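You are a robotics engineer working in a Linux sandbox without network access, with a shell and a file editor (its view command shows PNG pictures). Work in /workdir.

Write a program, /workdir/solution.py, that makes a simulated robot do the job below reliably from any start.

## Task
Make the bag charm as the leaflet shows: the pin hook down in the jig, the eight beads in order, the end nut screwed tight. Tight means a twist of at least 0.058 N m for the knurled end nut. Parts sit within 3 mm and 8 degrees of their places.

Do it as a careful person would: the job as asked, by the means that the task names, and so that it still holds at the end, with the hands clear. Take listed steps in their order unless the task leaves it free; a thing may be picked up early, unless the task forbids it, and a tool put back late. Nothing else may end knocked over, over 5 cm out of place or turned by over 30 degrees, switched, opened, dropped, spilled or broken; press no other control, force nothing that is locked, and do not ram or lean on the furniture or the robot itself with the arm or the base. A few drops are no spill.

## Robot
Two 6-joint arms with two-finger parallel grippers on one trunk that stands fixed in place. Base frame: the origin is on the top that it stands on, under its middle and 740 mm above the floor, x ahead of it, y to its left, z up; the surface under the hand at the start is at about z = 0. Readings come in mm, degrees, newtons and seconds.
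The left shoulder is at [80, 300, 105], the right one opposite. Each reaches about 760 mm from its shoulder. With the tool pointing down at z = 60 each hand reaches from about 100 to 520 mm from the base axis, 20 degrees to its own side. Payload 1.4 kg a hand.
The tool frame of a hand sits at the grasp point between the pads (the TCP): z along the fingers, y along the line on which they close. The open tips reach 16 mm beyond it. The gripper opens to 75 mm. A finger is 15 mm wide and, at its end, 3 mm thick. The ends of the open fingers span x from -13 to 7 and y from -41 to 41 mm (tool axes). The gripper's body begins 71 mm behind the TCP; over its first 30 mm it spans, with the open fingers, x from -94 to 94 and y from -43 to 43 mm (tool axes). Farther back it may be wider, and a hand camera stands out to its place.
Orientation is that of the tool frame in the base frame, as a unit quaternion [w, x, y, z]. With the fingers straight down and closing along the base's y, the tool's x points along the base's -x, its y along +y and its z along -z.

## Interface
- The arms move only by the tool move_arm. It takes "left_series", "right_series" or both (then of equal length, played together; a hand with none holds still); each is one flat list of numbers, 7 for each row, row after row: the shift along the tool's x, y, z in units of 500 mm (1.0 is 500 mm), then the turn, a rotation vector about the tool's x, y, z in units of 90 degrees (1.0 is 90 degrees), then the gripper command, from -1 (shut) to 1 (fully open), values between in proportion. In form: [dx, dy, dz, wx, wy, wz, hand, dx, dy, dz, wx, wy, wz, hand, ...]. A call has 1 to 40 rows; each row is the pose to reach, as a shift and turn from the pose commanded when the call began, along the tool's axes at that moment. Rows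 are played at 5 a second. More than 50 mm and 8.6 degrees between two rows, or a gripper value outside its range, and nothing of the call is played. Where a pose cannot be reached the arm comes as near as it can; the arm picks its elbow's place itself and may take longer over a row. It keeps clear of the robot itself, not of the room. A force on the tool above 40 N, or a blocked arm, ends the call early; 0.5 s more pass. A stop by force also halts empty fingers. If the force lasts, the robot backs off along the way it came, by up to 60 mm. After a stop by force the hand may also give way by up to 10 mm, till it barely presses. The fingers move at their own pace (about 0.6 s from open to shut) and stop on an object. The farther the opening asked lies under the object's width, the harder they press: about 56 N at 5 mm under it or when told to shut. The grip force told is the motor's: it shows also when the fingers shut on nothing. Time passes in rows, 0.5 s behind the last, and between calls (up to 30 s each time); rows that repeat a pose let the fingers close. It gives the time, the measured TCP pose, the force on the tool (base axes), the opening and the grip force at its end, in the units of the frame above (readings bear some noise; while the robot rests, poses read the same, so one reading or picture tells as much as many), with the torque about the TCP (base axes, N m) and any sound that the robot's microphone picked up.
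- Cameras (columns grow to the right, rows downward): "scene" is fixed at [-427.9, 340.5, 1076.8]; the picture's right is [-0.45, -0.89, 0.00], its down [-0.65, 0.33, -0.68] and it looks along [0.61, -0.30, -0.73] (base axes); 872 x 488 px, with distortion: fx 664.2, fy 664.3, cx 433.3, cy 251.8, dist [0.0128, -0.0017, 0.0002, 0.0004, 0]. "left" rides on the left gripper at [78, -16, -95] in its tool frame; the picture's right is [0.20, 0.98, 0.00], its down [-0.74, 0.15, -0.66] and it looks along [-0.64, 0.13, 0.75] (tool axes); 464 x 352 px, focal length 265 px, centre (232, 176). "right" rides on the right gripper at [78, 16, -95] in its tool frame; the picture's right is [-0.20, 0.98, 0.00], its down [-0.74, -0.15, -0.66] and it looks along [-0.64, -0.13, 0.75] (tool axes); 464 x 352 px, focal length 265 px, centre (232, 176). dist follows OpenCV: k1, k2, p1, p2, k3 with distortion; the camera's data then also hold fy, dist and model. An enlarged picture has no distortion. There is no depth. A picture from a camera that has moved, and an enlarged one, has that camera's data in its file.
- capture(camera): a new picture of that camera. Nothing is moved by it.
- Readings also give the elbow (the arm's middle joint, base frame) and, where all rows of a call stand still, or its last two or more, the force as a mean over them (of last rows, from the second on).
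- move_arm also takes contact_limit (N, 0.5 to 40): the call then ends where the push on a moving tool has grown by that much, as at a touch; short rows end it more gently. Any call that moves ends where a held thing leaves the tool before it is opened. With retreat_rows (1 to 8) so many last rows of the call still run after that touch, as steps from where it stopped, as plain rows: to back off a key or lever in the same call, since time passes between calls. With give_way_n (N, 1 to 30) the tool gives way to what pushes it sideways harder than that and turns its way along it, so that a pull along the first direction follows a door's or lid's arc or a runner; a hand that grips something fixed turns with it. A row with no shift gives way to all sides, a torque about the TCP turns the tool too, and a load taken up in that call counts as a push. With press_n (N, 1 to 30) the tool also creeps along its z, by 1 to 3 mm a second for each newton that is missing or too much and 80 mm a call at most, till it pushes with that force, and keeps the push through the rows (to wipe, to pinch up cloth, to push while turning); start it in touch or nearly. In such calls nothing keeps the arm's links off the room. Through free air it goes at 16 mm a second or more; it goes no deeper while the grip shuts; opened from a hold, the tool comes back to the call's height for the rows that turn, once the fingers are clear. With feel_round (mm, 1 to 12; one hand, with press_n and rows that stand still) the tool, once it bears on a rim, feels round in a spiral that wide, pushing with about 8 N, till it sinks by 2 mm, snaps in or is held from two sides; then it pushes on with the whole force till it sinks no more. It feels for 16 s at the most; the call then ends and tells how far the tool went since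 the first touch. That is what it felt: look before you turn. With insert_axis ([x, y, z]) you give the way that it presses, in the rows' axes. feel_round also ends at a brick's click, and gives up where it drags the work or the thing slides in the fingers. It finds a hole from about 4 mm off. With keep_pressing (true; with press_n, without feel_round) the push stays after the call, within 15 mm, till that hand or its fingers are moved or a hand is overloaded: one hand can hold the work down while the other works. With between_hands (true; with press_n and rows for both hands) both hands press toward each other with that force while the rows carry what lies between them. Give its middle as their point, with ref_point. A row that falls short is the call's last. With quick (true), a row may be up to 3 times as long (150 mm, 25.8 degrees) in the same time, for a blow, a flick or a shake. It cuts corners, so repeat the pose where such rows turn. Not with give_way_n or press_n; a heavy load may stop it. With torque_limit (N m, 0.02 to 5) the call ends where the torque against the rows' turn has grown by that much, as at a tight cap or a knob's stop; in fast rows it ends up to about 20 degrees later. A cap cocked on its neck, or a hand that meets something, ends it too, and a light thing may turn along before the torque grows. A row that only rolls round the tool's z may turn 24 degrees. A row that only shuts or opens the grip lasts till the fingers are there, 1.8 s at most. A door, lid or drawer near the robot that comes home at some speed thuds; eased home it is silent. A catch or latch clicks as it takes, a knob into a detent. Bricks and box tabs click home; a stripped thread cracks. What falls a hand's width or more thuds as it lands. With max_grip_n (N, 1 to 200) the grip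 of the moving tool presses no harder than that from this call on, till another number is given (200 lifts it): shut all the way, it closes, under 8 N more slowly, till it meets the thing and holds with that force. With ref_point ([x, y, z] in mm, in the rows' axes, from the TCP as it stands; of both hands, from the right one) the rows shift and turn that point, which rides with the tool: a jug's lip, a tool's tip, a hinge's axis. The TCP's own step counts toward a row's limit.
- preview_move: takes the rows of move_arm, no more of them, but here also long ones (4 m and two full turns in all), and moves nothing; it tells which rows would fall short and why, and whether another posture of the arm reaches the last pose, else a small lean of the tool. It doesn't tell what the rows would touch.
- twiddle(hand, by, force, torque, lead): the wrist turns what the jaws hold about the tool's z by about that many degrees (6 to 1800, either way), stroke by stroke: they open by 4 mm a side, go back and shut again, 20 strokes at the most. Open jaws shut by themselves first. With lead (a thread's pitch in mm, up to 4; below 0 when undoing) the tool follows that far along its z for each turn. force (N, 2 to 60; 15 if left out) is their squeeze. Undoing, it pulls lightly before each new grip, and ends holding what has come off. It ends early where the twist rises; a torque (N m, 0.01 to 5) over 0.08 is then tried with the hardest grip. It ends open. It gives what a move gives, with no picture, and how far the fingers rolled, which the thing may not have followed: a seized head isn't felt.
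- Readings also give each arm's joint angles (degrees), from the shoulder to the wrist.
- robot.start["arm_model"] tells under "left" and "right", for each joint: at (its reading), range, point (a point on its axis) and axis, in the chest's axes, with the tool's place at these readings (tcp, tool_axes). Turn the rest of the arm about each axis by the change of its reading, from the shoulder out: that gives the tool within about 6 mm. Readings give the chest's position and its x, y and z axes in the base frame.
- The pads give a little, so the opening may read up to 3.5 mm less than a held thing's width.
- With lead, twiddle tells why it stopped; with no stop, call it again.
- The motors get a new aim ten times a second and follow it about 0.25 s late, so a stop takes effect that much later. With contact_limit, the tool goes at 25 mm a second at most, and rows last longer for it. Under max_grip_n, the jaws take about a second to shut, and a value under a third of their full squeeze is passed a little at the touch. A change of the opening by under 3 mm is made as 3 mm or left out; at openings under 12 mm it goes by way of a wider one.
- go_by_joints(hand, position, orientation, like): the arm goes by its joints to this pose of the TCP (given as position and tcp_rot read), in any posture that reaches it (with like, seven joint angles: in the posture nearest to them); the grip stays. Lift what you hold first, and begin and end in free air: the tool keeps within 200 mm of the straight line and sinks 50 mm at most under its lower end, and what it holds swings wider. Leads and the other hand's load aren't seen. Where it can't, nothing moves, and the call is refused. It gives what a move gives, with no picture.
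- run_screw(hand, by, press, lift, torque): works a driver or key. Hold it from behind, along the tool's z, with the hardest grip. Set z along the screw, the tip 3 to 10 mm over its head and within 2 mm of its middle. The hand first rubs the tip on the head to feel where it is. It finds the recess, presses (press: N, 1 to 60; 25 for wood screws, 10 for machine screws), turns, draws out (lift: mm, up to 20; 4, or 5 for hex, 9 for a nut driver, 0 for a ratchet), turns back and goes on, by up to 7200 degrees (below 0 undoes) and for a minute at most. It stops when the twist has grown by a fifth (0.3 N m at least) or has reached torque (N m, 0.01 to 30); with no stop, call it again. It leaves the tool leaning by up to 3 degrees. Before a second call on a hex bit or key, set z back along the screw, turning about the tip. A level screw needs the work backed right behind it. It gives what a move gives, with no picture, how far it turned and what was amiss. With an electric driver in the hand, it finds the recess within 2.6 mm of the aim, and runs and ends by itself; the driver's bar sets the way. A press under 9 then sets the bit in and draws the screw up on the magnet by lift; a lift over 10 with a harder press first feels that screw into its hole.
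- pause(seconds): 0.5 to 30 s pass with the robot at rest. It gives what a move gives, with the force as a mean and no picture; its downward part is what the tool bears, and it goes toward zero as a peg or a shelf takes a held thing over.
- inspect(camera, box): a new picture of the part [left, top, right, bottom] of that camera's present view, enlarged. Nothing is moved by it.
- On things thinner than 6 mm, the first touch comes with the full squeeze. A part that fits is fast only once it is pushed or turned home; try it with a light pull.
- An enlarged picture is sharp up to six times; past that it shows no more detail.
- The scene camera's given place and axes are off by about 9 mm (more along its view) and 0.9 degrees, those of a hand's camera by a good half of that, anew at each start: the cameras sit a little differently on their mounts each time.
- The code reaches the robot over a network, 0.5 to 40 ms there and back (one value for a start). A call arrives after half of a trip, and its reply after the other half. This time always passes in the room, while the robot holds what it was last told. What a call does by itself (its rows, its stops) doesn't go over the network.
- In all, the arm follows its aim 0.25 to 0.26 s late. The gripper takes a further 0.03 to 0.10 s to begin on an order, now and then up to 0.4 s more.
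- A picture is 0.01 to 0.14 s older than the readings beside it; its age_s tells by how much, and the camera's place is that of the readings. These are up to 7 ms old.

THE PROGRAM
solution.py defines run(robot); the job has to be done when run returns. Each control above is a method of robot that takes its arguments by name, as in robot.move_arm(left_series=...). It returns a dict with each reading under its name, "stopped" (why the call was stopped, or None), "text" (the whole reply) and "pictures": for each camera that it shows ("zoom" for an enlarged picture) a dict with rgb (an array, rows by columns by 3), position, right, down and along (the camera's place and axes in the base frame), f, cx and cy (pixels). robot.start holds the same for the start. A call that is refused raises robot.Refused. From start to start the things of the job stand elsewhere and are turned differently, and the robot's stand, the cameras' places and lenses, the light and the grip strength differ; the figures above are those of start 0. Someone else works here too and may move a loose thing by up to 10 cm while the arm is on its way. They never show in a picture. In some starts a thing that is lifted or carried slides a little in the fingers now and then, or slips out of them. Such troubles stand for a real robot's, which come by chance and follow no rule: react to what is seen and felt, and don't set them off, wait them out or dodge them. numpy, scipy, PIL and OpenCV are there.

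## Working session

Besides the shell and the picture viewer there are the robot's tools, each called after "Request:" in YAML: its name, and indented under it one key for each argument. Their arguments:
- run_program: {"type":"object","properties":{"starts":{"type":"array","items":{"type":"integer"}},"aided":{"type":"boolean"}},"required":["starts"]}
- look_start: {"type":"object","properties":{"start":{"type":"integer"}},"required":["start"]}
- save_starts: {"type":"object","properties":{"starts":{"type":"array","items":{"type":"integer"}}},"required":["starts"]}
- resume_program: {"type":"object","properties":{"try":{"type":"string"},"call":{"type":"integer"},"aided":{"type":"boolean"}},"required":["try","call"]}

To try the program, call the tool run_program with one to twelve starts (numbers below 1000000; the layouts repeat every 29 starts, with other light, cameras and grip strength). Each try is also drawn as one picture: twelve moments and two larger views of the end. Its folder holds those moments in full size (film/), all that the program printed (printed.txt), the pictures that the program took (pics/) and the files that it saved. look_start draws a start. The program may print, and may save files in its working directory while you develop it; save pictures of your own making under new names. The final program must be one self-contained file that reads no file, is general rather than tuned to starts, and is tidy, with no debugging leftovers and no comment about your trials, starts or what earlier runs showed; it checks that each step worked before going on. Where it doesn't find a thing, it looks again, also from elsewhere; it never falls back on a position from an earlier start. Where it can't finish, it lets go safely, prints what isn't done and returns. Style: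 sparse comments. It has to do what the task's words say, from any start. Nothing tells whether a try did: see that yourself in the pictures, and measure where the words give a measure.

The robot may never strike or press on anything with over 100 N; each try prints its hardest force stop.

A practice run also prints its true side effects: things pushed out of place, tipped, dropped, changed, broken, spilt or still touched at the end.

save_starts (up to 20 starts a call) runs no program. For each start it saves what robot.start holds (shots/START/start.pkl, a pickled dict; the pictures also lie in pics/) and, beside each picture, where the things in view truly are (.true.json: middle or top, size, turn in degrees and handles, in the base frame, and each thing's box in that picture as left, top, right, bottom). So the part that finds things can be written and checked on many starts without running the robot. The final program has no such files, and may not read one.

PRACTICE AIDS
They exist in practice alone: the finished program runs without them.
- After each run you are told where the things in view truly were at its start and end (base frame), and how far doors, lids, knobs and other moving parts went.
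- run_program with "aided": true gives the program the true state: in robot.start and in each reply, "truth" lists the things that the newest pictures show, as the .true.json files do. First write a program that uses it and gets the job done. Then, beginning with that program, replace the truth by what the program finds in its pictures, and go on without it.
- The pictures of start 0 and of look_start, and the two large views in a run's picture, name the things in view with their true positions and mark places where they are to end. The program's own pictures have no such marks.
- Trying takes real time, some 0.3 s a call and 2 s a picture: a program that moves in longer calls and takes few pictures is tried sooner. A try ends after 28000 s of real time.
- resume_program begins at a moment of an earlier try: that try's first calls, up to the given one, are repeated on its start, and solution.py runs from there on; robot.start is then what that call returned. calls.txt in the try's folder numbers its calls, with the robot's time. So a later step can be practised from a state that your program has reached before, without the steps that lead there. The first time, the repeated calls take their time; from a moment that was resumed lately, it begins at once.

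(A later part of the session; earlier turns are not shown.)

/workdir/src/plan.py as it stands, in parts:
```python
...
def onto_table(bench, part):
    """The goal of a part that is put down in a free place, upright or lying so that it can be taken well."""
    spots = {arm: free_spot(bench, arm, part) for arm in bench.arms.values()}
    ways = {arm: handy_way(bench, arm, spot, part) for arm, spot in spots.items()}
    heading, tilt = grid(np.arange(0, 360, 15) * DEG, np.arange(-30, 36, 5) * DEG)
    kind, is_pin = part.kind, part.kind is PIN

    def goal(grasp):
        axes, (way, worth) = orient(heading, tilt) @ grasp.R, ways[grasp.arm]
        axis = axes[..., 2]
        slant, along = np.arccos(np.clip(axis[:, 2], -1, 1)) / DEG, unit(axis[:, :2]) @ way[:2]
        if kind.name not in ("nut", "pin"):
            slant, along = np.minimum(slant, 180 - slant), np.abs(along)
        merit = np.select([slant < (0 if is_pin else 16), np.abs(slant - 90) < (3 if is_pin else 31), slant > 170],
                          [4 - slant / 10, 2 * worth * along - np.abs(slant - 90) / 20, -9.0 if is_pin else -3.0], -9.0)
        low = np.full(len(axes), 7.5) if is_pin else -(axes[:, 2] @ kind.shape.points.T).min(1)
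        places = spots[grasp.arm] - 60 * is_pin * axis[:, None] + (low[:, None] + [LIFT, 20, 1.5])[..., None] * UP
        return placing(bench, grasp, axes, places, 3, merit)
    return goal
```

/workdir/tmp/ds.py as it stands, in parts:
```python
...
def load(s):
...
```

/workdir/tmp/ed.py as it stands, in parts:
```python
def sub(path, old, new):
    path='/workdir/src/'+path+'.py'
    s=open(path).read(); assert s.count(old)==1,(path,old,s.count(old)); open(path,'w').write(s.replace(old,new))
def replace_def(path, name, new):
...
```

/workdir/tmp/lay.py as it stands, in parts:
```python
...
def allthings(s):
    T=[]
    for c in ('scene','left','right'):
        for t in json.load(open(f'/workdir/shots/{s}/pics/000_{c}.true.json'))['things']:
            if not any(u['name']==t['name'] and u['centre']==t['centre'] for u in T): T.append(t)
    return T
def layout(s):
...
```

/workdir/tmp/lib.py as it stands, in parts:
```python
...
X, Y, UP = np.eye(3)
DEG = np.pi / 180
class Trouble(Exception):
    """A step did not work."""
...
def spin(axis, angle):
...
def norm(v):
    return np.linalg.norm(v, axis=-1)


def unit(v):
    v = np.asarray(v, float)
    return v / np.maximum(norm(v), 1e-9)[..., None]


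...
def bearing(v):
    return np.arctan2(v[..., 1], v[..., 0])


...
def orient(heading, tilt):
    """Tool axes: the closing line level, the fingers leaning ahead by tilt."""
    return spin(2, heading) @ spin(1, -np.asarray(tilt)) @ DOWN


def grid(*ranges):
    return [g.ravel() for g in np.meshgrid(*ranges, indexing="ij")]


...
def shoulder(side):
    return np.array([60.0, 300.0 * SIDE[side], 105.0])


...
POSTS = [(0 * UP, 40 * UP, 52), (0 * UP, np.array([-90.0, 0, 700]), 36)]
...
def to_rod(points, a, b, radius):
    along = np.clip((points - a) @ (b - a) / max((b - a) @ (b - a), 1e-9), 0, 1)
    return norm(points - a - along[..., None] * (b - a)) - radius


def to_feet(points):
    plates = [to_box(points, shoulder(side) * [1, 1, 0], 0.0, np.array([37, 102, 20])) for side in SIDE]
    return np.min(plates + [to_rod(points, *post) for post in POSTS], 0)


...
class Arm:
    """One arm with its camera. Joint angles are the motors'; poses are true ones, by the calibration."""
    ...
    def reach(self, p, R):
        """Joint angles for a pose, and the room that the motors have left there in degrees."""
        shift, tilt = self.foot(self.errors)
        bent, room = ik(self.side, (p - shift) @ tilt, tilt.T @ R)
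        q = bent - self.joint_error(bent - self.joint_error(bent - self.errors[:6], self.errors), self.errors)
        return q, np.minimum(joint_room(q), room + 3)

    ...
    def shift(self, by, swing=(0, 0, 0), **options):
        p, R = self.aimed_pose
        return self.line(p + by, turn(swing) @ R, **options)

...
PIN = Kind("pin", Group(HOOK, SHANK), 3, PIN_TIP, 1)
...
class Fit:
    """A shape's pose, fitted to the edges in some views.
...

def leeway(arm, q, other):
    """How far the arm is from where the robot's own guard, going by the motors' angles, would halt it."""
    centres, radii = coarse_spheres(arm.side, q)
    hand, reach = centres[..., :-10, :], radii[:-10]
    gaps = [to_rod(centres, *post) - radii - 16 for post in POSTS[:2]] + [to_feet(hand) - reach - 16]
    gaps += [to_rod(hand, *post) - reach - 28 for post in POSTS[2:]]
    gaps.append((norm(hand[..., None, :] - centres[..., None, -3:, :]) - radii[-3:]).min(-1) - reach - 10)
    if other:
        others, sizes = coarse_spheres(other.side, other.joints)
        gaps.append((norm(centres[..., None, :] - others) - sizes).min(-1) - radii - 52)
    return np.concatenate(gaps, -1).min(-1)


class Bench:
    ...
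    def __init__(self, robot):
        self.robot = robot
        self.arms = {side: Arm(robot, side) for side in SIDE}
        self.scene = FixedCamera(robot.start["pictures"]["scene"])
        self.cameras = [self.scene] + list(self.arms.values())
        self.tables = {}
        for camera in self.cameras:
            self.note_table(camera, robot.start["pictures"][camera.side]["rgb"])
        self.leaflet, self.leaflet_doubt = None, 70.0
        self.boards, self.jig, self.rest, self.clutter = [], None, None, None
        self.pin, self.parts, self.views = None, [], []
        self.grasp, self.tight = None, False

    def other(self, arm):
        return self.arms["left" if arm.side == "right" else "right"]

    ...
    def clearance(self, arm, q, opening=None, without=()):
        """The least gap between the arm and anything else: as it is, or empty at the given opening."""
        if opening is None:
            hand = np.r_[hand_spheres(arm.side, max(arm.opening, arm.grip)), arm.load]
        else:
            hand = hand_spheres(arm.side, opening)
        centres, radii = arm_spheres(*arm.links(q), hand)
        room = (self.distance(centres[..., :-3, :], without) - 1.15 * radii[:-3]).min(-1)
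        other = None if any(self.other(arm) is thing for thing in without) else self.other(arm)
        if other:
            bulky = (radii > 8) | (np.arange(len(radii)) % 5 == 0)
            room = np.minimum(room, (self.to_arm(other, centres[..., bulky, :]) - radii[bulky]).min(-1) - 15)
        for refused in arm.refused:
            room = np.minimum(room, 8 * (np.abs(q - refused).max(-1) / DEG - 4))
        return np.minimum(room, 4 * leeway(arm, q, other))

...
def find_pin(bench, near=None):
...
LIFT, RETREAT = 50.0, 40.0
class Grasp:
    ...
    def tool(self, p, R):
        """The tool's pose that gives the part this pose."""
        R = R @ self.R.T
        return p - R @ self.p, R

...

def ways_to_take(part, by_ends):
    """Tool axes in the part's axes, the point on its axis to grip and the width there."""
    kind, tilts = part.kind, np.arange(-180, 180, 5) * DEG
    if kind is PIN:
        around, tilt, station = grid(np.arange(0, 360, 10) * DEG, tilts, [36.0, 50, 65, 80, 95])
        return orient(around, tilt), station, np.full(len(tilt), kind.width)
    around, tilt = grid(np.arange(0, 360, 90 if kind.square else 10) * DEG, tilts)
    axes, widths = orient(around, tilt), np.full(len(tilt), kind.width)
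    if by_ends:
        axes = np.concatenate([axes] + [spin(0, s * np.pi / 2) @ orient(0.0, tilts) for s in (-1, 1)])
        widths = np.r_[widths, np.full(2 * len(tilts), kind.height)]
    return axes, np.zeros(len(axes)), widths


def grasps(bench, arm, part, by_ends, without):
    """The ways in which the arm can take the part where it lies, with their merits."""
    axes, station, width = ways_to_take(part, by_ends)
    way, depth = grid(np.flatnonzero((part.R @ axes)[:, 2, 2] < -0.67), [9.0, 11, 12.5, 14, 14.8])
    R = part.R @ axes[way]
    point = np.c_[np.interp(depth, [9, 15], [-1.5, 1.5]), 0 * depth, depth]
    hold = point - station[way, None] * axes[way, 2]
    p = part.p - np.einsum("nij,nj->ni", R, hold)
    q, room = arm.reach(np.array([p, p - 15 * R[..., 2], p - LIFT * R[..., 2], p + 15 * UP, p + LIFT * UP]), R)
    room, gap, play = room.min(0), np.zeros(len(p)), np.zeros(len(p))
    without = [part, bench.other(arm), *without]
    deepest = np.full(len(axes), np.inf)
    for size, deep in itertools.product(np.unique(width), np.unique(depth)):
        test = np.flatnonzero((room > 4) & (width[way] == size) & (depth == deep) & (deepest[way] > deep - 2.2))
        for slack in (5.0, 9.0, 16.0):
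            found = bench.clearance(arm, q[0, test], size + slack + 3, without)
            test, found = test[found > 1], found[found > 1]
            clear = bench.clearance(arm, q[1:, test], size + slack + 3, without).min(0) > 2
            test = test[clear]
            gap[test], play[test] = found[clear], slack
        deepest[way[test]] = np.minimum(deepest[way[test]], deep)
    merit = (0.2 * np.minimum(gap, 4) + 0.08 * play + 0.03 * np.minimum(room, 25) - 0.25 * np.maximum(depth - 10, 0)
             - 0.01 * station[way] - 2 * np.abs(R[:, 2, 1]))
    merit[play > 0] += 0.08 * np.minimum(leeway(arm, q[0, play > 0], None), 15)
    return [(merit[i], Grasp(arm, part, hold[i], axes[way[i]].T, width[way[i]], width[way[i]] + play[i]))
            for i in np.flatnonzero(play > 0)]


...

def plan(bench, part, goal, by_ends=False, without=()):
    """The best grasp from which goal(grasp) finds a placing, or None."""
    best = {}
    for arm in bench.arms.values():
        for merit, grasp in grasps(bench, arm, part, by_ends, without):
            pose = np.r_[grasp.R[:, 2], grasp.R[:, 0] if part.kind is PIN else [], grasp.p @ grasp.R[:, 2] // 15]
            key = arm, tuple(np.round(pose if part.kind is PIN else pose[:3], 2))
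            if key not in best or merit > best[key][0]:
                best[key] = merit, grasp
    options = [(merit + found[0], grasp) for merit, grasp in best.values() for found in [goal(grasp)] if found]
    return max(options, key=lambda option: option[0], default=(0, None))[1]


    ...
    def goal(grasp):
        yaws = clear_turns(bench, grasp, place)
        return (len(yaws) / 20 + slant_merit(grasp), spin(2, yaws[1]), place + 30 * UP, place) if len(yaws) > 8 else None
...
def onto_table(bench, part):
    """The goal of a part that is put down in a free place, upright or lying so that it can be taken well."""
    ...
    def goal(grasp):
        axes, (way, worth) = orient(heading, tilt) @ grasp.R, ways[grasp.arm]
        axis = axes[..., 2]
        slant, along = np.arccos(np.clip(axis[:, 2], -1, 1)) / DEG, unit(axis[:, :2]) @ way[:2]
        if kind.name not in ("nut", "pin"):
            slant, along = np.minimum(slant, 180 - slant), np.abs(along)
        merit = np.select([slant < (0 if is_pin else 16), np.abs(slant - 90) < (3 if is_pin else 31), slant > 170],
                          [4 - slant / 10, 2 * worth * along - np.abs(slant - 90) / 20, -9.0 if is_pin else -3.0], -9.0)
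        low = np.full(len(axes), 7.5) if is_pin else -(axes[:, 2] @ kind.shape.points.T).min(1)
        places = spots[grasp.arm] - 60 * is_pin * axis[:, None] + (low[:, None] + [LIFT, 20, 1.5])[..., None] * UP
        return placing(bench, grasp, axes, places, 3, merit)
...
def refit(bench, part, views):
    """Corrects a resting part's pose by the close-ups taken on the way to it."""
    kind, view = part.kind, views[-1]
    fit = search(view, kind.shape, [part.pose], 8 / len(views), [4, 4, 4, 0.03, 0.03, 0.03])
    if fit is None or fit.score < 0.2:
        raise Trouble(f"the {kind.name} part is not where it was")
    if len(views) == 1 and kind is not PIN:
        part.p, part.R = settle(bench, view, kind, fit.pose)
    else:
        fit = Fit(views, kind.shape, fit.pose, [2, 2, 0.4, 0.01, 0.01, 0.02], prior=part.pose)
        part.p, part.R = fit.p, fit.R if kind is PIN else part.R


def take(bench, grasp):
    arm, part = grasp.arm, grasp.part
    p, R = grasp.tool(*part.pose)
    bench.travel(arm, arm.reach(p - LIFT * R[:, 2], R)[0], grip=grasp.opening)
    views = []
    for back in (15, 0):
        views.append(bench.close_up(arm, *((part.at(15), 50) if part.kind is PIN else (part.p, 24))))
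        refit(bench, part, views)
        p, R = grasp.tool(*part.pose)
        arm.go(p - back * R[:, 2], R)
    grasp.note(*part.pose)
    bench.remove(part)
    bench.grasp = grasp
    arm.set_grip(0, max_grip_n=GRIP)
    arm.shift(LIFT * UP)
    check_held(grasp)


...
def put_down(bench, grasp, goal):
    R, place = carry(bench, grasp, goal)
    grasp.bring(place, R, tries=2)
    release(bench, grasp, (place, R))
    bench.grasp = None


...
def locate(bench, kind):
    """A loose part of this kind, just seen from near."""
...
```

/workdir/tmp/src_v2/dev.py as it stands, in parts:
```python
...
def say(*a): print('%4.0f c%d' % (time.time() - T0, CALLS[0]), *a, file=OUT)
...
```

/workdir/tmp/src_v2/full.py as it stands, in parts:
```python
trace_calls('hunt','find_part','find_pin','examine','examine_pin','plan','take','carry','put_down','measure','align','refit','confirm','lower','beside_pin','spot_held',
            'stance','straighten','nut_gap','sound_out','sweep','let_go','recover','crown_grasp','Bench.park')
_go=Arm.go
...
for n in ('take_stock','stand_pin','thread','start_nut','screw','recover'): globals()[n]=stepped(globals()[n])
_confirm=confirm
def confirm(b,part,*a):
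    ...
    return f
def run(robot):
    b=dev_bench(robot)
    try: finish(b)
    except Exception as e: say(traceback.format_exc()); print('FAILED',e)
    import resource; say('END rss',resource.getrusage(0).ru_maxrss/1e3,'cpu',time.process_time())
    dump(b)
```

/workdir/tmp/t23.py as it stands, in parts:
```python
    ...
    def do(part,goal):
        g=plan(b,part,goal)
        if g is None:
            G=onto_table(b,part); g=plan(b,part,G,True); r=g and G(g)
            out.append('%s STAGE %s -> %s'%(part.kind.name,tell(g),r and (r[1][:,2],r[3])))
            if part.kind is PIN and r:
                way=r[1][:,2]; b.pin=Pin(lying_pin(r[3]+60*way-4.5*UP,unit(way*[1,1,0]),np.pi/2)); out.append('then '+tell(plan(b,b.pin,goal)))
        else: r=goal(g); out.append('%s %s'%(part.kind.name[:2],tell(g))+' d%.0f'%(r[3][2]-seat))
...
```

View /workdir/shots/11/pics/000_scene.png

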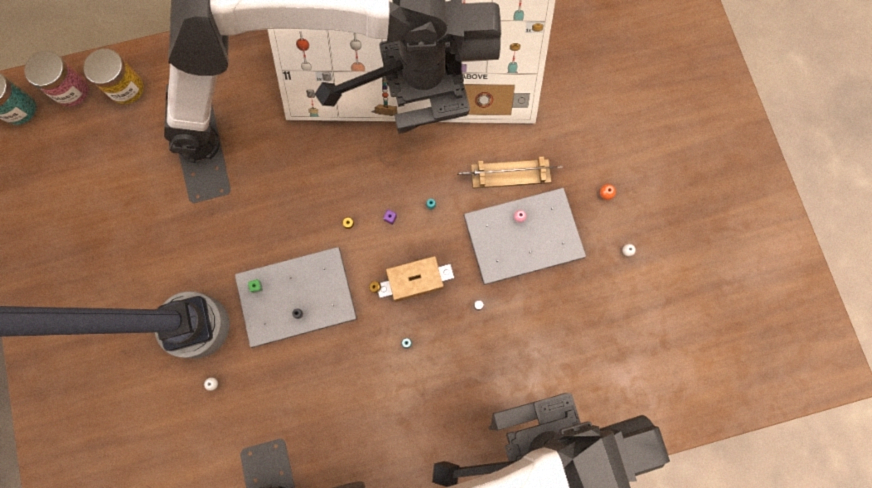

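```bash
cd /workdir/tmp; export OMP_NUM_THREADS=1 OPENBLAS_NUM_THREADS=1; python - <<'E'
from lay import *
for t in allthings(11): print(t['name'],t.get('centre'),t.get('size'),t.get('yaw'),t.get('tilt'))
st=pickle.load(open('/workdir/shots/11/start.pkl','rb'))
print([(j['at'],j['range']) for j in st['arm_model']['left']['joints']] if 'joints' in st['arm_model']['left'] else st['arm_model']['left'])
E
grep -n "class Kind" -A32 ../src/shapes.py
```

```text
charm pin [546.0, 113.0, 22.0] [18.0, 12.0, 174.0] 79.0 90
gold disc bead [269.0, 100.0, 5.0] [19.0, 19.0, 9.0] 39.0 0
teal barrel bead [312.0, -113.0, 10.0] [18.0, 18.0, 20.0] -106.0 0
white round bead [6.0, -94.0, 9.0] [21.0, 21.0, 18.0] -153.0 0
large orange bead [692.0, 38.0, 12.0] [26.0, 26.0, 23.0] 165.0 0
white round bead [695.0, -63.0, 9.0] [21.0, 21.0, 18.0] 175.0 0
purple cube bead [338.0, 91.0, 9.0] [17.0, 17.0, 17.0] -41.0 0
teal barrel bead [407.0, 94.0, 10.0] [18.0, 18.0, 20.0] 12.0 0
gold disc bead [286.0, -14.0, 7.0] [19.0, 19.0, 9.0] 142.0 23
knurled end nut [437.0, -85.0, 8.0] [15.0, 15.0, 15.0] -79.0 0
leaflet [439.0, 336.0, 133.0] [420.0, 193.0, 265.0] -16.0 0
pin rest [550.0, 112.0, 13.0] [130.0, 40.0, 25.0] -11.0 0
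pink round bead [540.0, 35.0, 19.0] [21.0, 21.0, 18.0] 0.0 0
bead board [540.0, 5.0, 8.0] [170.0, 120.0, 16.0] 0.0 0
bead board [160.0, 5.0, 8.0] [170.0, 120.0, 16.0] 0.0 0
black barrel bead [160.0, -25.0, 20.0] [18.0, 18.0, 20.0] 0.0 0
{'at': [12.12, 24.79, 0.0, 71.62, 83.58, 89.9, 12.03], 'range': [[-148.0, 173.0], [-88.0, 118.0], [0.0, 0.0], [2.0, 175.0], [-88.0, 88.0], [2.0, 178.0], [-118.0, 118.0]], 'point': [[60.0, 300.0, -40.9], [79.5, 295.8, 0.0], [79.5, 295.8, 0.0], [187.8, 272.5, 239.7], [432.4, 220.0, 272.0], [471.0, 211.7, 198.0], [432.4, 220.0, 162.7]], 'axis': [[0.0, 0.0, -1.0], [0.21, 0.9777, 0.0], [0.0, 0.0, 0.0], [0.21, 0.9777, 0.0], [0.21, 0.9777, 0.0], [0.9777, -0.21, 0.0003], [0.0001, 0.0017, 1.0]], 'slides': [False, False, False, False, False, False, False], 'tcp': [388.4, 219.8, 31.7], 'tool_axes': [[-1.0, 0.0017, 0.0001], [0.0017, 1.0, -0.0017], [-0.0001, -0.0017, -1.0]]}
130:class Kind:
131-    def __init__(self, name, shape, width, height, count):
132-        self.name, self.shape, self.count = name, shape, count
133-        self.width, self.height = width, height
134-        self.square = name in ("purple", "green")
135-
136-
137-KINDS = {kind.name: kind for kind in (
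138-    Kind("gold", turned_part([(9, 3.3), (7.85, 4.5)]), 18, 9, 2),
139-    Kind("teal", barrel(8.45, 6.5, 10), 17, 20, 2),
140-    Kind("white", ball(10, 5.5, 9), 20, 18, 2),
141-    Kind("orange", ball(12.4, 6.25, 11.55), 25, 23, 1),
142-    Kind("purple", cube(8.5, 1.0), 17, 17, 1),
143-    Kind("nut", turned_part([(7.55, 6.35), (6.35, 7.6)], holes=()), 15, 15, 1),
144-    Kind("pink", ball(10, 5.5, 9), 20, 18, 1),
145-    Kind("green", cube(8.5, 1.0), 17, 17, 1),
146-    Kind("black", barrel(8.45, 6.5, 10), 17, 20, 1))}
147-ORDER = ["gold", "teal", "white", "orange", "white", "purple", "teal", "gold"]
148-NUT = KINDS["nut"]
149-
150-BOARD_TOP, JIG_TOP, REST_TOP = 10.0, 33.5, 6.0
151-BOARD_HALF, JIG_HALF, REST_HALF = np.array([[85.0, 60.0], [39.9, 24.9], [65.0, 20.0]])
152-BOARD = block(*BOARD_HALF, BOARD_TOP, 5.0)
153-JIG = block(*JIG_HALF, JIG_TOP, 1.5, [rectangle(9.35, 3.0, JIG_TOP)])
154-REST = block(*REST_HALF, REST_TOP, 2.5)
155-LYING_FLAT = [8, 8, 0.01, 1e-4, 1e-4, 0.15]
156-
157-# the pin's origin lies under its collar, its z runs to the tip and its x across the hook
158-COLLAR, PIN_TIP, HOOK_END, PIN_RESTING = 3.0, 146.5, -28.0, 21.5
159-LOOP = np.array([(1.2, 0, -1.5), (3.5, 0, -4.2), (7, 0, -14), (7, 0, -20.6), (4, 0, -25.1), (0, 0, -26.25)])
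160-HOOK = Wire(np.r_[LOOP, LOOP[-2::-1] * [-1, 1, 1]], 1.8, 0.6)
161-DISC = Solid(np.r_[ring(6, 0), ring(6, COLLAR)], [(ring(6, 0), -UP), (ring(6, COLLAR), UP)], 0.6)
162-POINT = Solid(np.r_[ring(1.5, -10), ring(1.5, -2.5), ring(0.45, 0)], [], 0.25)
```

```bash
cd /workdir/tmp; export OMP_NUM_THREADS=1 OPENBLAS_NUM_THREADS=1; cat > t51.py <<'E'
from lay import *
import lib
b,T=layout(11)
def jr(q):
    low, high = np.array([[-148, -88, 14, -88, -88, -118], [148, 118, 175, 88, 88, 118]])
    return np.minimum(q / DEG - low, high - q / DEG).min(-1)
lib.joint_room=jr
for part in b.parts:
    if part.p[0]<600: continue
    for arm in b.arms.values():
        h,t,r,d=grid(np.arange(-90,90,5)*DEG,np.arange(40,75,2.5)*DEG,np.arange(-50,51,10)*DEG,[9.,11,12.5,14,14.8])
        R=orient(h,t)@spin(2,r); hold=np.c_[np.interp(d,[9,15],[-1.5,1.5]),0*d,d]
        p=part.p-np.einsum('nij,nj->ni',R,hold)
        q,room=arm.reach(p,R); q2,room2=arm.reach(p+50*UP,R)
        k=np.flatnonzero((room>4)&(np.abs(R[:,2,1])<0.45))
        c=b.clearance(arm,q[k],part.kind.width+8,[part,b.other(arm)])
        k=k[c>1]; c=c[c>1]
        print(part.kind.name,arm.side,len(k))
        for i in np.argsort(-q[k,2])[:8]:
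            j=k[i]; print('  h%.0f t%.0f r%.0f d%.1f clear %.1f'%(h[j]/DEG,t[j]/DEG,r[j]/DEG,d[j],c[i]),(q[j]/DEG).round(),'up J3 %.0f'%(q2[j,2]/DEG))
E
python t51.py
```

```text
orange left 15
  h-10 t50 r-30 d14.8 clear 1.5 [-23.  65.  40.  25. -10. -39.] up J3 23
  h-5 t50 r-30 d14.8 clear 1.5 [-24.  66.  39.  26. -14. -43.] up J3 17
  h-45 t50 r30 d14.8 clear 1.5 [-20.  67.  36.  29.  19.  46.] up J3 13
  h0 t50 r-30 d14.8 clear 1.5 [-25.  67.  35.  29. -19. -47.] up J3 13
  h-50 t50 r30 d14.8 clear 1.5 [-19.  70.  30.  34.  24.  51.] up J3 13
  h-40 t52 r-30 d14.8 clear 1.2 [-17.  71.  30.  28.  19. -16.] up J3 13
  h5 t50 r-30 d14.8 clear 1.5 [-26.  70.  30.  34. -23. -51.] up J3 13
  h-10 t48 r-30 d14.8 clear 1.8 [-23.  70.  29.  34.  -9. -39.] up J3 13
orange right 0
white left 0
white right 40
  h25 t50 r20 d14.8 clear 1.2 [18. 65. 41. 24. -6. 16.] up J3 25
  h30 t50 r20 d14.8 clear 1.2 [ 17.  67.  38.  26. -10.  12.] up J3 13
  h25 t48 r-20 d14.8 clear 1.4 [ 21.  68.  33.  30.  -3. -22.] up J3 13
  h30 t48 r-20 d14.8 clear 1.4 [ 20.  68.  33.  31.  -8. -26.] up J3 13
  h20 t48 r20 d14.8 clear 1.4 [19. 69. 32. 31. -1. 20.] up J3 13
  h35 t50 r20 d14.8 clear 1.2 [ 16.  69.  32.  30. -15.   8.] up J3 13
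  h20 t48 r-20 d14.8 clear 1.4 [ 22.  69.  32.  31.   1. -18.] up J3 13
  h35 t48 r-20 d14.8 clear 1.4 [ 19.  69.  32.  33. -12. -30.] up J3 13
```

```bash
cd /workdir; export OMP_NUM_THREADS=1 OPENBLAS_NUM_THREADS=1
PYTHONPATH=tmp python - <<'E'
from ed import *
replace_def('plan','ways_to_take','''def ways_to_take(part, anyhow):
    """Tool axes in the part's axes, the point on its axis to grip and the width there.

    Taken anyhow, it may be held by its ends, or by a hand that is rolled to reach far.
    """
    kind, tilts = part.kind, np.arange(-180, 180, 5) * DEG
    if kind is PIN:
        around, tilt, station = grid(np.arange(0, 360, 10) * DEG, tilts, [36.0, 50, 65, 80, 95])
        return orient(around, tilt), station, np.full(len(tilt), kind.width)
    axes = orient(*grid(np.arange(0, 360, 90 if kind.square else 10) * DEG, tilts))
    if anyhow and not kind.square:
        heading, tilt, roll = grid(np.arange(-90, 90, 5) * DEG, np.array([47.5, 50]) * DEG, np.array([-30, -20, 20, 30]) * DEG)
        axes = np.r_[axes, part.R.T @ orient(heading, tilt) @ spin(2, roll)]
    by_ends = np.reshape([spin(0, s * np.pi / 2) @ orient(0.0, tilts) for s in (-1, 1) if anyhow], (-1, 3, 3))
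    widths = np.r_[np.full(len(axes), kind.width), np.full(len(by_ends), kind.height)]
    return np.r_[axes, by_ends], np.zeros(len(widths)), widths


def lift_from(arm, p):
    """The way up from a place; at arm's length it slants inward."""
    outward = (p - shoulder(arm.side)) * [1, 1, 0]
    return LIFT * UP - unit(outward) * np.maximum(norm(outward) - 610, 0)[..., None] / 2
''')
sub('plan','def grasps(bench, arm, part, by_ends, without):','def grasps(bench, arm, part, anyhow, without):')
sub('plan','ways_to_take(part, by_ends)','ways_to_take(part, anyhow)')
sub('plan','[:, 2, 2] < -0.67)','[:, 2, 2] < (-0.62 if anyhow else -0.67))')
sub('plan','''    q, room = arm.reach(np.array([p, p - 15 * R[..., 2], p - LIFT * R[..., 2], p + 15 * UP, p + LIFT * UP]), R)
''','''    up = lift_from(arm, p)
    q, room = arm.reach(np.array([p, p - 15 * R[..., 2], p - LIFT * R[..., 2], p + 0.3 * up, p + up]), R)
''')
sub('plan','def plan(bench, part, goal, by_ends=False, without=()):','def plan(bench, part, goal, anyhow=False, without=()):')
sub('plan','grasps(bench, arm, part, by_ends, without)','grasps(bench, arm, part, anyhow, without)')
sub('plan','''        axes, (way, worth) = orient(heading, tilt) @ grasp.R, ways[grasp.arm]
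''','''        axes, (way, worth) = orient(heading, tilt) @ grasp.R, ways[grasp.arm]
        if abs(grasp.R[1, 2]) > 0.1 and abs(grasp.R[1, 2]) < 0.9 and not is_pin:
            axes = np.r_[axes, spin(2, np.unique(heading)) @ part.R]
''')
sub('scene','self.grasp, self.tight = None, False','self.grasp, self.tight, self.daring = None, False, 0.0')
sub('scene','4 * leeway(arm, q, other))','4 * leeway(arm, q, other, self.daring))')
sub('scene','def leeway(arm, q, other):','def leeway(arm, q, other=None, daring=0.0):')
sub('scene','''    gaps = [to_rod(centres, *post) - radii - 16 for post in POSTS[:2]] + [to_feet(hand) - reach - 16]
    gaps += [to_rod(hand, *post) - reach - 28 for post in POSTS[2:]]
''','''    reach = reach - daring
    gaps = [to_rod(centres, *post) - radii - 16 for post in POSTS[:2]] + [to_feet(hand) - reach - 16]
    gaps += [to_rod(hand, *post) - reach - 28 for post in POSTS[2:]]
''')
sub('scene','''    hand, reach = centres[..., :-10, :], radii[:-10]
    reach = reach - daring
''','''    hand, reach = centres[..., :-10, :], radii[:-10] - daring
''')
sub('plan','leeway(arm, q[0, play > 0], None)','leeway(arm, q[0, play > 0])')
sub('job','    arm.shift(LIFT * UP)\n','    arm.shift(lift_from(arm, p))\n')
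replace_def('job','fetch','''def restage(bench, part):
    """Puts an awkward part down anew, going nearer to the robot's own guard if there is no other way."""
    staging = onto_table(bench, part)
    for daring in (0.0, 10.0, 20.0):
        bench.daring = daring
        grasp = plan(bench, part, staging, anyhow=True)
        if grasp:
            take(bench, grasp)
            return put_down(bench, grasp, staging)
    raise Trouble(f"the {part.kind.name} part cannot be reached")


def fetch(bench, kind, goal):
    """Picks a part up so that it can reach its goal."""
    for _ in range(5):
        bench.daring = 0.0
        if kind is PIN:
            find_pin(bench)
        part = bench.pin if kind is PIN else locate(bench, kind)
        grasp = plan(bench, part, goal)
        if grasp:
            take(bench, grasp)
            return grasp
        restage(bench, part)
    raise Trouble(f"the {kind.name} part could not be set right")
''')
sub('job','''    if len(views) == 1 and kind is not PIN:
''','''    if unit(view.eye - fit.p)[2] < 0.3 and kind is not PIN:
        part.p = Fit(views[-1:], kind.shape, (fit.p, part.R), [8, 8, 8, 0.01, 0.01, 0.02]).p
    elif len(views) == 1 and kind is not PIN:
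''')
E
sed -i 's/if abs(grasp.R\[1, 2\]) > 0.1 and abs(grasp.R\[1, 2\]) < 0.9 and not is_pin:/if 0.1 < abs(grasp.R[1, 2]) < 0.9 and not is_pin:/' src/plan.py
sed -i 's/G=onto_table(b,part); g=plan(b,part,G,True); r=g and G(g)/G=onto_table(b,part)\n            for b.daring in (0,10,20):\n                g=plan(b,part,G,True); r=g and G(g)\n                if g: break\n            out.append("daring %d"%b.daring); b.daring=0/' tmp/t23.py
./build.sh tmp/lib.py; cd tmp; python t23.py 5 11 19 | cut -c1-900; grep -n "class Fit" -A62 ../src/shapes.py
```

```text
5 5/22s pi r t-35/-3 z40 o16 d0 | daring 20 | gold STAGE l t-30/0 z15 o16 -> (array([-0., -0.,  1.]), array([305.13, 505.69,   6.  ])) | te l t35/0 z11 o16 d38 | wh l t35/0 z11 o16 d20 | or l t35/0 z11 o16 d2 | wh l t30/0 z11 o16 d2 | pu l t-30/0 z11 o16 d2 | te l t-7/0 z11 o16 d2 | go l t30/0 z14 o16 d2 | nu l t25/0 z11 o16 d2
11 14/27s daring 0 | pin STAGE l t20/-23 z46 o16 -> (array([-0., -1.,  0.]), array([259.39, 267.02,   9.  ])) | then l t-15/-0 z70 o16 | go r t30/0 z14 o16 d50 | te r t35/0 z11 o16 d38 | wh r t40/0 z11 o16 d14 | daring 0 | orange STAGE l t46/-23 z15 o5 -> (array([0., 0., 1.]), array([256.6 , 162.34,  13.05])) | daring 0 | white STAGE r t48/15 z15 o5 -> (array([0., 0., 1.]), array([ 337.13, -140.  ,   10.5 ])) | pu l t45/0 z11 o16 d2 | te r t35/0 z11 o16 d2 | go r t2/4 z12 o16 d2 | nu r t30/0 z12 o16 d2
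19 6/23s pi l t-25/17 z38 o16 d0 | go l t30/0 z14 o16 d50 | te l t35/0 z11 o16 d38 | wh l t35/0 z11 o16 d20 | or l t35/0 z11 o16 d2 | wh l t30/0 z11 o16 d2 | daring 0 | purple STAGE l t-0/-0 z11 o16 -> (array([ 0.5 , -0.87, -0.  ]), array([152.98, 100.61,  10.62])) | te l t30/0 z11 o16 d2 | go l t35/0 z15 o16 d2 | nu l t25/0 z11 o16 d2
257:class Fit:
258-    """A shape's pose, fitted to the edges in some views.
259-
260-    It is held to the prior pose by spread: shifts and turns along and about the given axes.
261-    """
262-
263-    def __init__(self, views, shape, pose, spread, axes=np.eye(3), prior=None, reach=1.2):
264-        self.p, self.R = pose
265-        prior = pose if prior is None else prior
266-        hold = np.kron(np.eye(2), axes.T) / np.asarray(spread, float)[:, None]
267-        for share in (1, 1, 0.6, 0.4, 0.25, 0.2, 0.2):
268-            rows, wants = [hold], [-hold @ np.r_[self.p - prior[0], rotvec(self.R @ prior[1].T)]]
269-            support, facings, self.shown = [], [np.zeros((10, 2))], 0.0
270-            for view in views:
271-                points, uv, normals, shown = seen_edges(view, shape, self.pose)
272-                if len(points) < 8:
273-                    continue
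274-                scale = view.f / view.depth(points)
275-                span = max(2.0, reach * share * scale.mean())
276-                offset, clear = edge_offsets(view, uv, normals, span)
277-                push = normals @ view.axes[:, :2].T - np.sum(normals * (uv - view.centre), 1)[:, None] / view.f * view.axes[:, 2]
278-                weight = np.sqrt(clear / (1 + (offset / (0.35 * span)) ** 2)) / max(1.0, 0.12 * scale.mean())
279-                rows.append(np.c_[push, np.cross(points - self.p, push)] * (scale * weight)[:, None])
280-                wants.append(offset * weight)
281-                facing = np.sum(sample(edge_field(view, 1), uv + offset[:, None] * normals) * doubled(normals), 1)
282-                support.append(np.maximum(facing, 0) * np.exp(-(offset / max(1.0, 0.2 * scale.mean())) ** 2))
283-                facings.append(doubled(normals))
284-                self.shown = max(self.shown, shown)
285-            rows = np.concatenate(rows)
286-            self.doubt = np.linalg.inv(rows.T @ rows)
287-            change = self.doubt @ (rows.T @ np.concatenate(wants))
288-            self.p, self.R = self.p + change[:3], turn(change[3:]) @ self.R
289-        support = np.concatenate([np.zeros(10)] + support)
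290-        self.one_sided = norm(support @ np.concatenate(facings)) / (support.sum() + 1e-9)
291-        self.score, self.evidence = support.mean(), (support - 0.3).sum()
292-
293-    @property
294-    def pose(self):
295-        return self.p, self.R
296-
297-
298-def search(view, shape, poses, reach, spread, axes=np.eye(3), grain=0.5, count=3, others=()):
299-    """The best fit that grows from the best matches; None if the shape is out of view."""
300-    fits = [Fit([view, *others], shape, pose, spread, axes, reach=2.4 * grain)
301-            for _, pose in match(view, shape, poses, reach, grain, count)]
302-    return max(fits, key=lambda fit: fit.evidence, default=None)
```

```bash
cd /workdir/tmp; export OMP_NUM_THREADS=1 OPENBLAS_NUM_THREADS=1; cat > t52.py <<'E'
from lay import *
b,T=layout(5)
part=[p for p in b.parts if p.kind.name=='gold' and p.p[0]<200][0]; arm=b.arms['left']
for b.daring in (10,20):
    G=sorted(grasps(b,arm,part,True,()),key=lambda g:-g[0])
    print(b.daring,len(G))
    for m,g in G[:8]:
        p,R=g.tool(*part.pose); q,room=arm.reach(np.array([p,p-15*R[:,2],p-50*R[:,2],p+15*UP,p+50*UP]),R)
        print('  %.2f h%.0f t%.0f o%.0f'%(m,bearing(-R[:,0])/DEG,np.degrees(np.arcsin(-R[2,0])),g.opening-g.width),room.round(),leeway(arm,q).round(),(q[0]/DEG).round())
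for h in (-40,-30,-20,-10,0):
  for t in (-50,-45,-40,-35):
    R=orient(h*DEG,t*DEG); p=part.p-R@[1.4,0,14.8]; q,room=arm.reach(np.array([p,p-15*R[:,2],p-50*R[:,2],p+15*UP,p+50*UP]),R)
    print(h,t,room.round(),leeway(arm,q).round(),b.clearance(arm,q,26,[part,b.other(arm)]).round())
E
python t52.py
```

```text
10 0
20 2
  -0.83 h5 t-30 o16 [23. 19. 11. 19.  9.] [-17. -10.  -0. -17. -17.] [ -5.   5. 140.  65.   5.  -9.]
  -0.91 h-5 t-30 o16 [23. 19. 11. 18.  9.] [-18. -12.  -3. -16. -15.] [-11.   6. 139.  65.   3.  -5.]
-40 -50 [16. 12.  4. 12.  4.] [-14.  -5.  11. -14.  -9.] [-12.  -2.  -1.   3.  17.]
-40 -45 [17. 14.  6. 14.  5.] [-15. -11.   9. -19. -14.] [-1. 10. 10.  5. 17.]
-40 -40 [19. 16.  8. 16.  7.] [-17. -16.   1. -23. -19.] [  0.  12.  24. -11.   3.]
-40 -35 [21. 17.  9. 17.  8.] [-19. -20.  -6. -26. -24.] [  1.  -0.  35. -24. -16.]
-30 -50 [15. 12.  4. 12.  4.] [ -9.  -3.  12. -12.  -7.] [-12.  -2.   6.   3.  20.]
-30 -45 [17. 14.  6. 14.  5.] [-12.  -8.  11. -16. -12.] [-1.  9. 15. 14. 20.]
-30 -40 [19. 16.  8. 15.  7.] [-15. -13.   3. -20. -17.] [ 0. 12. 27. -1. 13.]
-30 -35 [21. 17.  9. 17.  8.] [-17. -18.  -4. -24. -22.] [  1.   9.  39. -15.  -6.]
-20 -50 [15. 12.  4. 12.  4.] [-6. -1. 14. -9. -4.] [-12. -10.  10.   1.  21.]
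-20 -45 [17. 14.  6. 14.  5.] [-10.  -6.  13. -13.  -9.] [-1.  1. 24. 10. 21.]
-20 -40 [19. 15.  8. 15.  7.] [-13. -11.   6. -17. -14.] [ 0. 12. 38. 11. 21.]
-20 -35 [21. 17.  9. 17.  8.] [-15. -15.  -1. -20. -18.] [ 1. 13. 42. -1.  7.]
-10 -50 [15. 12.  4. 12.  4.] [-7.  1. 16. -7. -7.] [-12. -11.   5.  -0.  18.]
-10 -45 [17. 14.  6. 14.  5.] [ -7.  -3.  15. -10.  -7.] [-2.  0. 20.  9. 18.]
-10 -40 [19. 16.  8. 15.  7.] [ -9.  -8.   8. -14. -10.] [ 0. 12. 34. 15. 18.]
-10 -35 [21. 17.  9. 17.  8.] [-11. -11.   1. -16. -14.] [ 1. 13. 42. 15. 18.]
0 -50 [16. 12.  5. 12.  4.] [-14.  -2.  18. -14. -13.] [-12. -10.   5.   1.  16.]
0 -45 [18. 14.  6. 14.  6.] [-14.  -3.  16. -14. -13.] [-1.  1. 15. 10. 16.]
0 -40 [20. 16.  8. 16.  7.] [-14.  -4.  10. -14. -14.] [ 0. 12. 27. 15. 16.]
0 -35 [21. 18.  9. 17.  8.] [-14.  -7.   4. -14. -14.] [ 1. 13. 41. 15. 15.]
```

```bash
cd /workdir; export OMP_NUM_THREADS=1 OPENBLAS_NUM_THREADS=1; PYTHONPATH=tmp python - <<'E'
from ed import *
sub('plan','point = np.c_[np.interp(depth, [9, 15], [-1.5, 1.5]), 0 * depth, depth]','point = np.c_[np.where(R[:, 2, 0] > 0.3, -1.5, np.interp(depth, [9, 15], [-1.5, 1.5])), 0 * depth, depth]')
sub('job','(0.0, 10.0, 20.0)','(0.0, 8.0, 15.0, 22.0)')
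E
sed -i 's/in (0,10,20)/in (0,8,15,22)/' tmp/t23.py; sed -i 's/in (10,20)/in (8,15)/; /^for h in/,$d' tmp/t52.py
./build.sh tmp/lib.py; cd tmp; python t52.py;  python t23.py 5 | cut -c1-300; cd ..; sed -i "s/'stance','straighten',/'stance','straighten','nudge','square_up','grip_nut','handy_way','restage',/" src/full.py; python - <<'E'
s=open('/workdir/src/full.py').read()
a=s.index('_confirm=confirm'); b=s.index('def run(robot)')
s=s[:a]+'''_set_grip=Arm.set_grip
def logged_grip(self,o,**k):
    r=_set_grip(self,o,**k)
    if o==0: say('      shut',self.side,k.get('max_grip_n'),'->',self.opening)
    return r
Arm.set_grip=logged_grip
'''+s[b:]
open('/workdir/src/full.py','w').write(s)
E
./build.sh solution.py src/dev.py src/full.py; python -c "import solution"; cat tmp/sum.sh; cp -r src tmp/src_v3
```

```text
8 0
15 4
  -0.28 h-5 t-40 o16 [19. 16.  8. 15.  7.] [-13.  -8.   7. -13. -13.] [-11.  17. 135.  69.   4.  -4.]
  -0.32 h-5 t-40 o16 [19. 15.  8. 15.  6.] [-13.  -8.   8. -13. -12.] [-11.  17. 135.  69.   4.  -4.]
  -0.38 h-15 t-45 o16 [17. 13.  6. 13.  5.] [-10.  -6.  13. -13.  -8.] [-18.  23. 132.  71.   2.  -2.]
  -0.56 h-5 t-45 o16 [17. 14.  6. 14.  5.] [-13.  -4.  14. -12. -12.] [-11.  22. 132.  71.   4.  -4.]
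5 6/21s pi r t-35/-3 z40 o16 d0 | daring 15 | gold STAGE l t-40/0 z14 o16 -> (array([-0.09,  0.15,  0.98]), array([305.13, 505.69,   7.29])) | te l t35/0 z11 o16 d38 | wh l t35/0 z11 o16 d20 | or l t35/0 z11 o16 d2 | wh l t30/0 z11 o16 d2 | pu l t-30/0 z11 o16 d2 | te l t-7/0 z11 o16 d2 | go l t30/0
#!/bin/bash
for d in /workdir/runs/$1_start*; do echo "== ${d##*/}"; grep -h "MISHAP\|BUG\|TRUTH.*purple\|CUBE\|END rss\|TEXT" $d/out.txt | grep -v "torque grew" | cut -c1-${2:-170} | head -${3:-24}; done
```

```bash
cd /workdir; sed -i 's/np.arange(0, 360, 15) \* DEG, np.arange(-30, 36, 5) \* DEG)/np.arange(0, 360, 15) * DEG, np.arange(-45, 46, 5) * DEG)/' src/plan.py; ./build.sh solution.py src/dev.py src/full.py; cat src/survey.py
```

```text
# -------------------------------------------------------------- the survey

# inward turn, radius, height, swing and tilt of the poses that each arm looks from
SURVEY = [(-25, 200, 190, 0, 12), (15, 200, 190, 0, 12), (55, 200, 190, 0, 12), (95, 200, 190, 10, 15),
          (85, 300, 160, -55, 15), (65, 340, 180, 45, 22), (50, 400, 200, -10, 28), (25, 300, 130, 55, 25),
          (5, 380, 170, -10, 20), (-5, 330, 130, 75, 10)]
OUTSKIRTS = [(130, 200, 190, 0, 20), (100, 330, 190, 20, 25), (30, 470, 170, 0, 35), (0, 470, 170, 0, 35),
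             (-30, 370, 190, 0, 25), (-70, 230, 190, 0, 15), (-120, 200, 190, 0, 15)]


def scene_tiles(bench):
    return [bench.zoom(bench.scene, uv, 2.7) for uv in itertools.product((145, 436, 727), (81, 244, 407))]


def look_round(bench, poses):
    """Yields the view from each of these poses of each arm."""
    for arm in bench.arms.values():
        for pose in poses:
            q = bench.polar_pose(arm, *pose)
            if q is not None:
                bench.travel(arm, q, grip=75)
                yield bench.capture(arm)
        bench.park(arm)


def gather_views(bench):
    """Wide views, close-ups of beads and fingertip sightings from all three cameras."""
    for arm in bench.arms.values():
        bench.park(arm)
    wide, close, tips = scene_tiles(bench), [], []
    for number, view in enumerate(look_round(bench, SURVEY)):
        arm = view.camera
        wide.append(view)
        spots = [uv for _, uv, _ in colour_blobs(view, bench.hidden(view))]
        close += [bench.zoom(arm, uv, 6) for uv in spots if norm(view.on_level(uv, 10) - view.eye) < 480]
        for sign in (-1, 1) if number % 3 == 1 else ():
            p, R = arm.pose
            tips.append(fingertip(bench.close_up(arm, p + R @ [4, sign * 39, 12], 20), sign))
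    return wide, close, [tip for tip in tips if tip]


def upright_poses(kind, p):
    return [(p, spin(2, yaw * DEG)) for yaw in (range(0, 90, 10) if kind.square else [0])]


def calibrate(bench, wide, close, tips):
    """Calibrates the arms and cameras on the beads, and gives those."""
    blobs = [(view, name, uv) for view in wide for name, uv, _ in colour_blobs(view, bench.hidden(view))]
    beads = calibrate_roughly(bench.cameras, blobs, tips)
    for reach in (6, 2):
        sightings = []
        for view in close + [view for view in wide if view.camera is bench.scene]:
            view.update()
            for kind, mark in beads:
                p = mark.state[:3]
                if view.inside(view.project(p), 12 * view.f / view.depth(p)):
                    fit = search(view, kind.shape, upright_poses(kind, p), reach, [6, 6, 6, 0.01, 0.01, 1], count=2)
                    if fit and fit.score > 0.38:
                        sightings.append(Sighting(view, mark, view.project(fit.p), 0.5))
            view.fields.clear()
        for kind, mark in beads:
            mark.level, mark.doubt = rest_level(kind, mark.state[2] - 2), 0.5
        if len(sightings) < 12:
            raise Trouble("too few beads are in view to calibrate on")
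        adjust(bench.cameras, sightings, tips)
    for view in wide + close:
        view.update()
    return [Part(kind, mark.pose) for kind, mark in beads if any(s.mark is mark for s in sightings)]


def fit_fixture(views, masks, shape, pose):
    def shows(view, mask):
        uv = view.project(pose[0] + 15 * UP)
        return view.inside(uv, 20) and not mask[int(uv[1]), int(uv[0])] and 50 < view.depth(pose[0]) < 2 * view.f

    views = [view for view, mask in zip(views, masks) if shows(view, mask)]
    return Fit(views, shape, Fit(views, shape, pose, LYING_FLAT, reach=7).pose, LYING_FLAT, reach=2.5)


def woodiness(mosaic):
    colours = mosaic.colours
    return np.clip(-4 * (colours[..., 1] + colours[..., 2]), 0, 1) * is_tint(colours, "wood", 0.3) * (colours[..., 0] > -0.2)


def clutter_map(bench, mosaic):
    """Distances to the large unknown things: where no view shows bare table."""
    flat = mosaic.places * [1, 1, 0]
    known = [to_fixture(flat, *fixture) for fixture in bench.fixtures()] + [to_feet(flat) - 10]
    unknown = (mosaic.seen & ~mosaic.bare & (np.min(known, 0) > 8)).astype(np.uint8)
    large = cv2.morphologyEx(unknown, cv2.MORPH_OPEN, cv2.getStructuringElement(cv2.MORPH_ELLIPSE, (13, 13)))
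    return np.maximum(cv2.distanceTransform(1 - large, cv2.DIST_L2, 5) * mosaic.CELL - 10, 0)


def find_fixtures(bench, views):
    """Finds the leaflet, the boards, the jig, the pin's rest and the clutter."""
    for _ in range(2):
        bench.leaflet = find_leaflet(views[:9] + views[9::2], bench.leaflet)[0]
    bench.leaflet_doubt = 15.0
    masks = [bench.hidden(view) for view in views]
    low, high = Mosaic(views, masks, 9), Mosaic(views, masks, JIG_TOP)

    def best(found, shape):
        fits = [fit_fixture(views, masks, shape, pose) for _, pose in found]
        return sorted([fit for fit in fits if fit.score > 0.2], key=lambda fit: -fit.score)

    jigs = best(high.rectangles(woodiness(high), JIG_HALF, 3), JIG)
    if not jigs:
        raise Trouble("the jig was not found")
    bench.jig = jigs[0].pose
    grey = is_tint(low.colours, "grey", 0.17) & (low.colours[..., 0] > 0)
    bench.boards = [fit.pose for fit in best(low.rectangles(grey, BOARD_HALF, 3), BOARD)[:2]]
    wood = woodiness(low) * (to_fixture(low.places, bench.jig, JIG_BOXES) > 12)
    bench.rest = next((fit.pose for fit in best(low.rectangles(wood, REST_HALF, 2), REST)), None)
    bench.clutter = clutter_map(bench, low)
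    for view in views:
        view.fields.clear()


def survey(bench):
    bench.leaflet = find_leaflet([bench.make_view(bench.scene, bench.robot.start["pictures"]["scene"])])[0]
    wide, close, tips = gather_views(bench)
    bench.parts = calibrate(bench, wide, close, tips)
    bench.views = wide
    find_fixtures(bench, wide)
```

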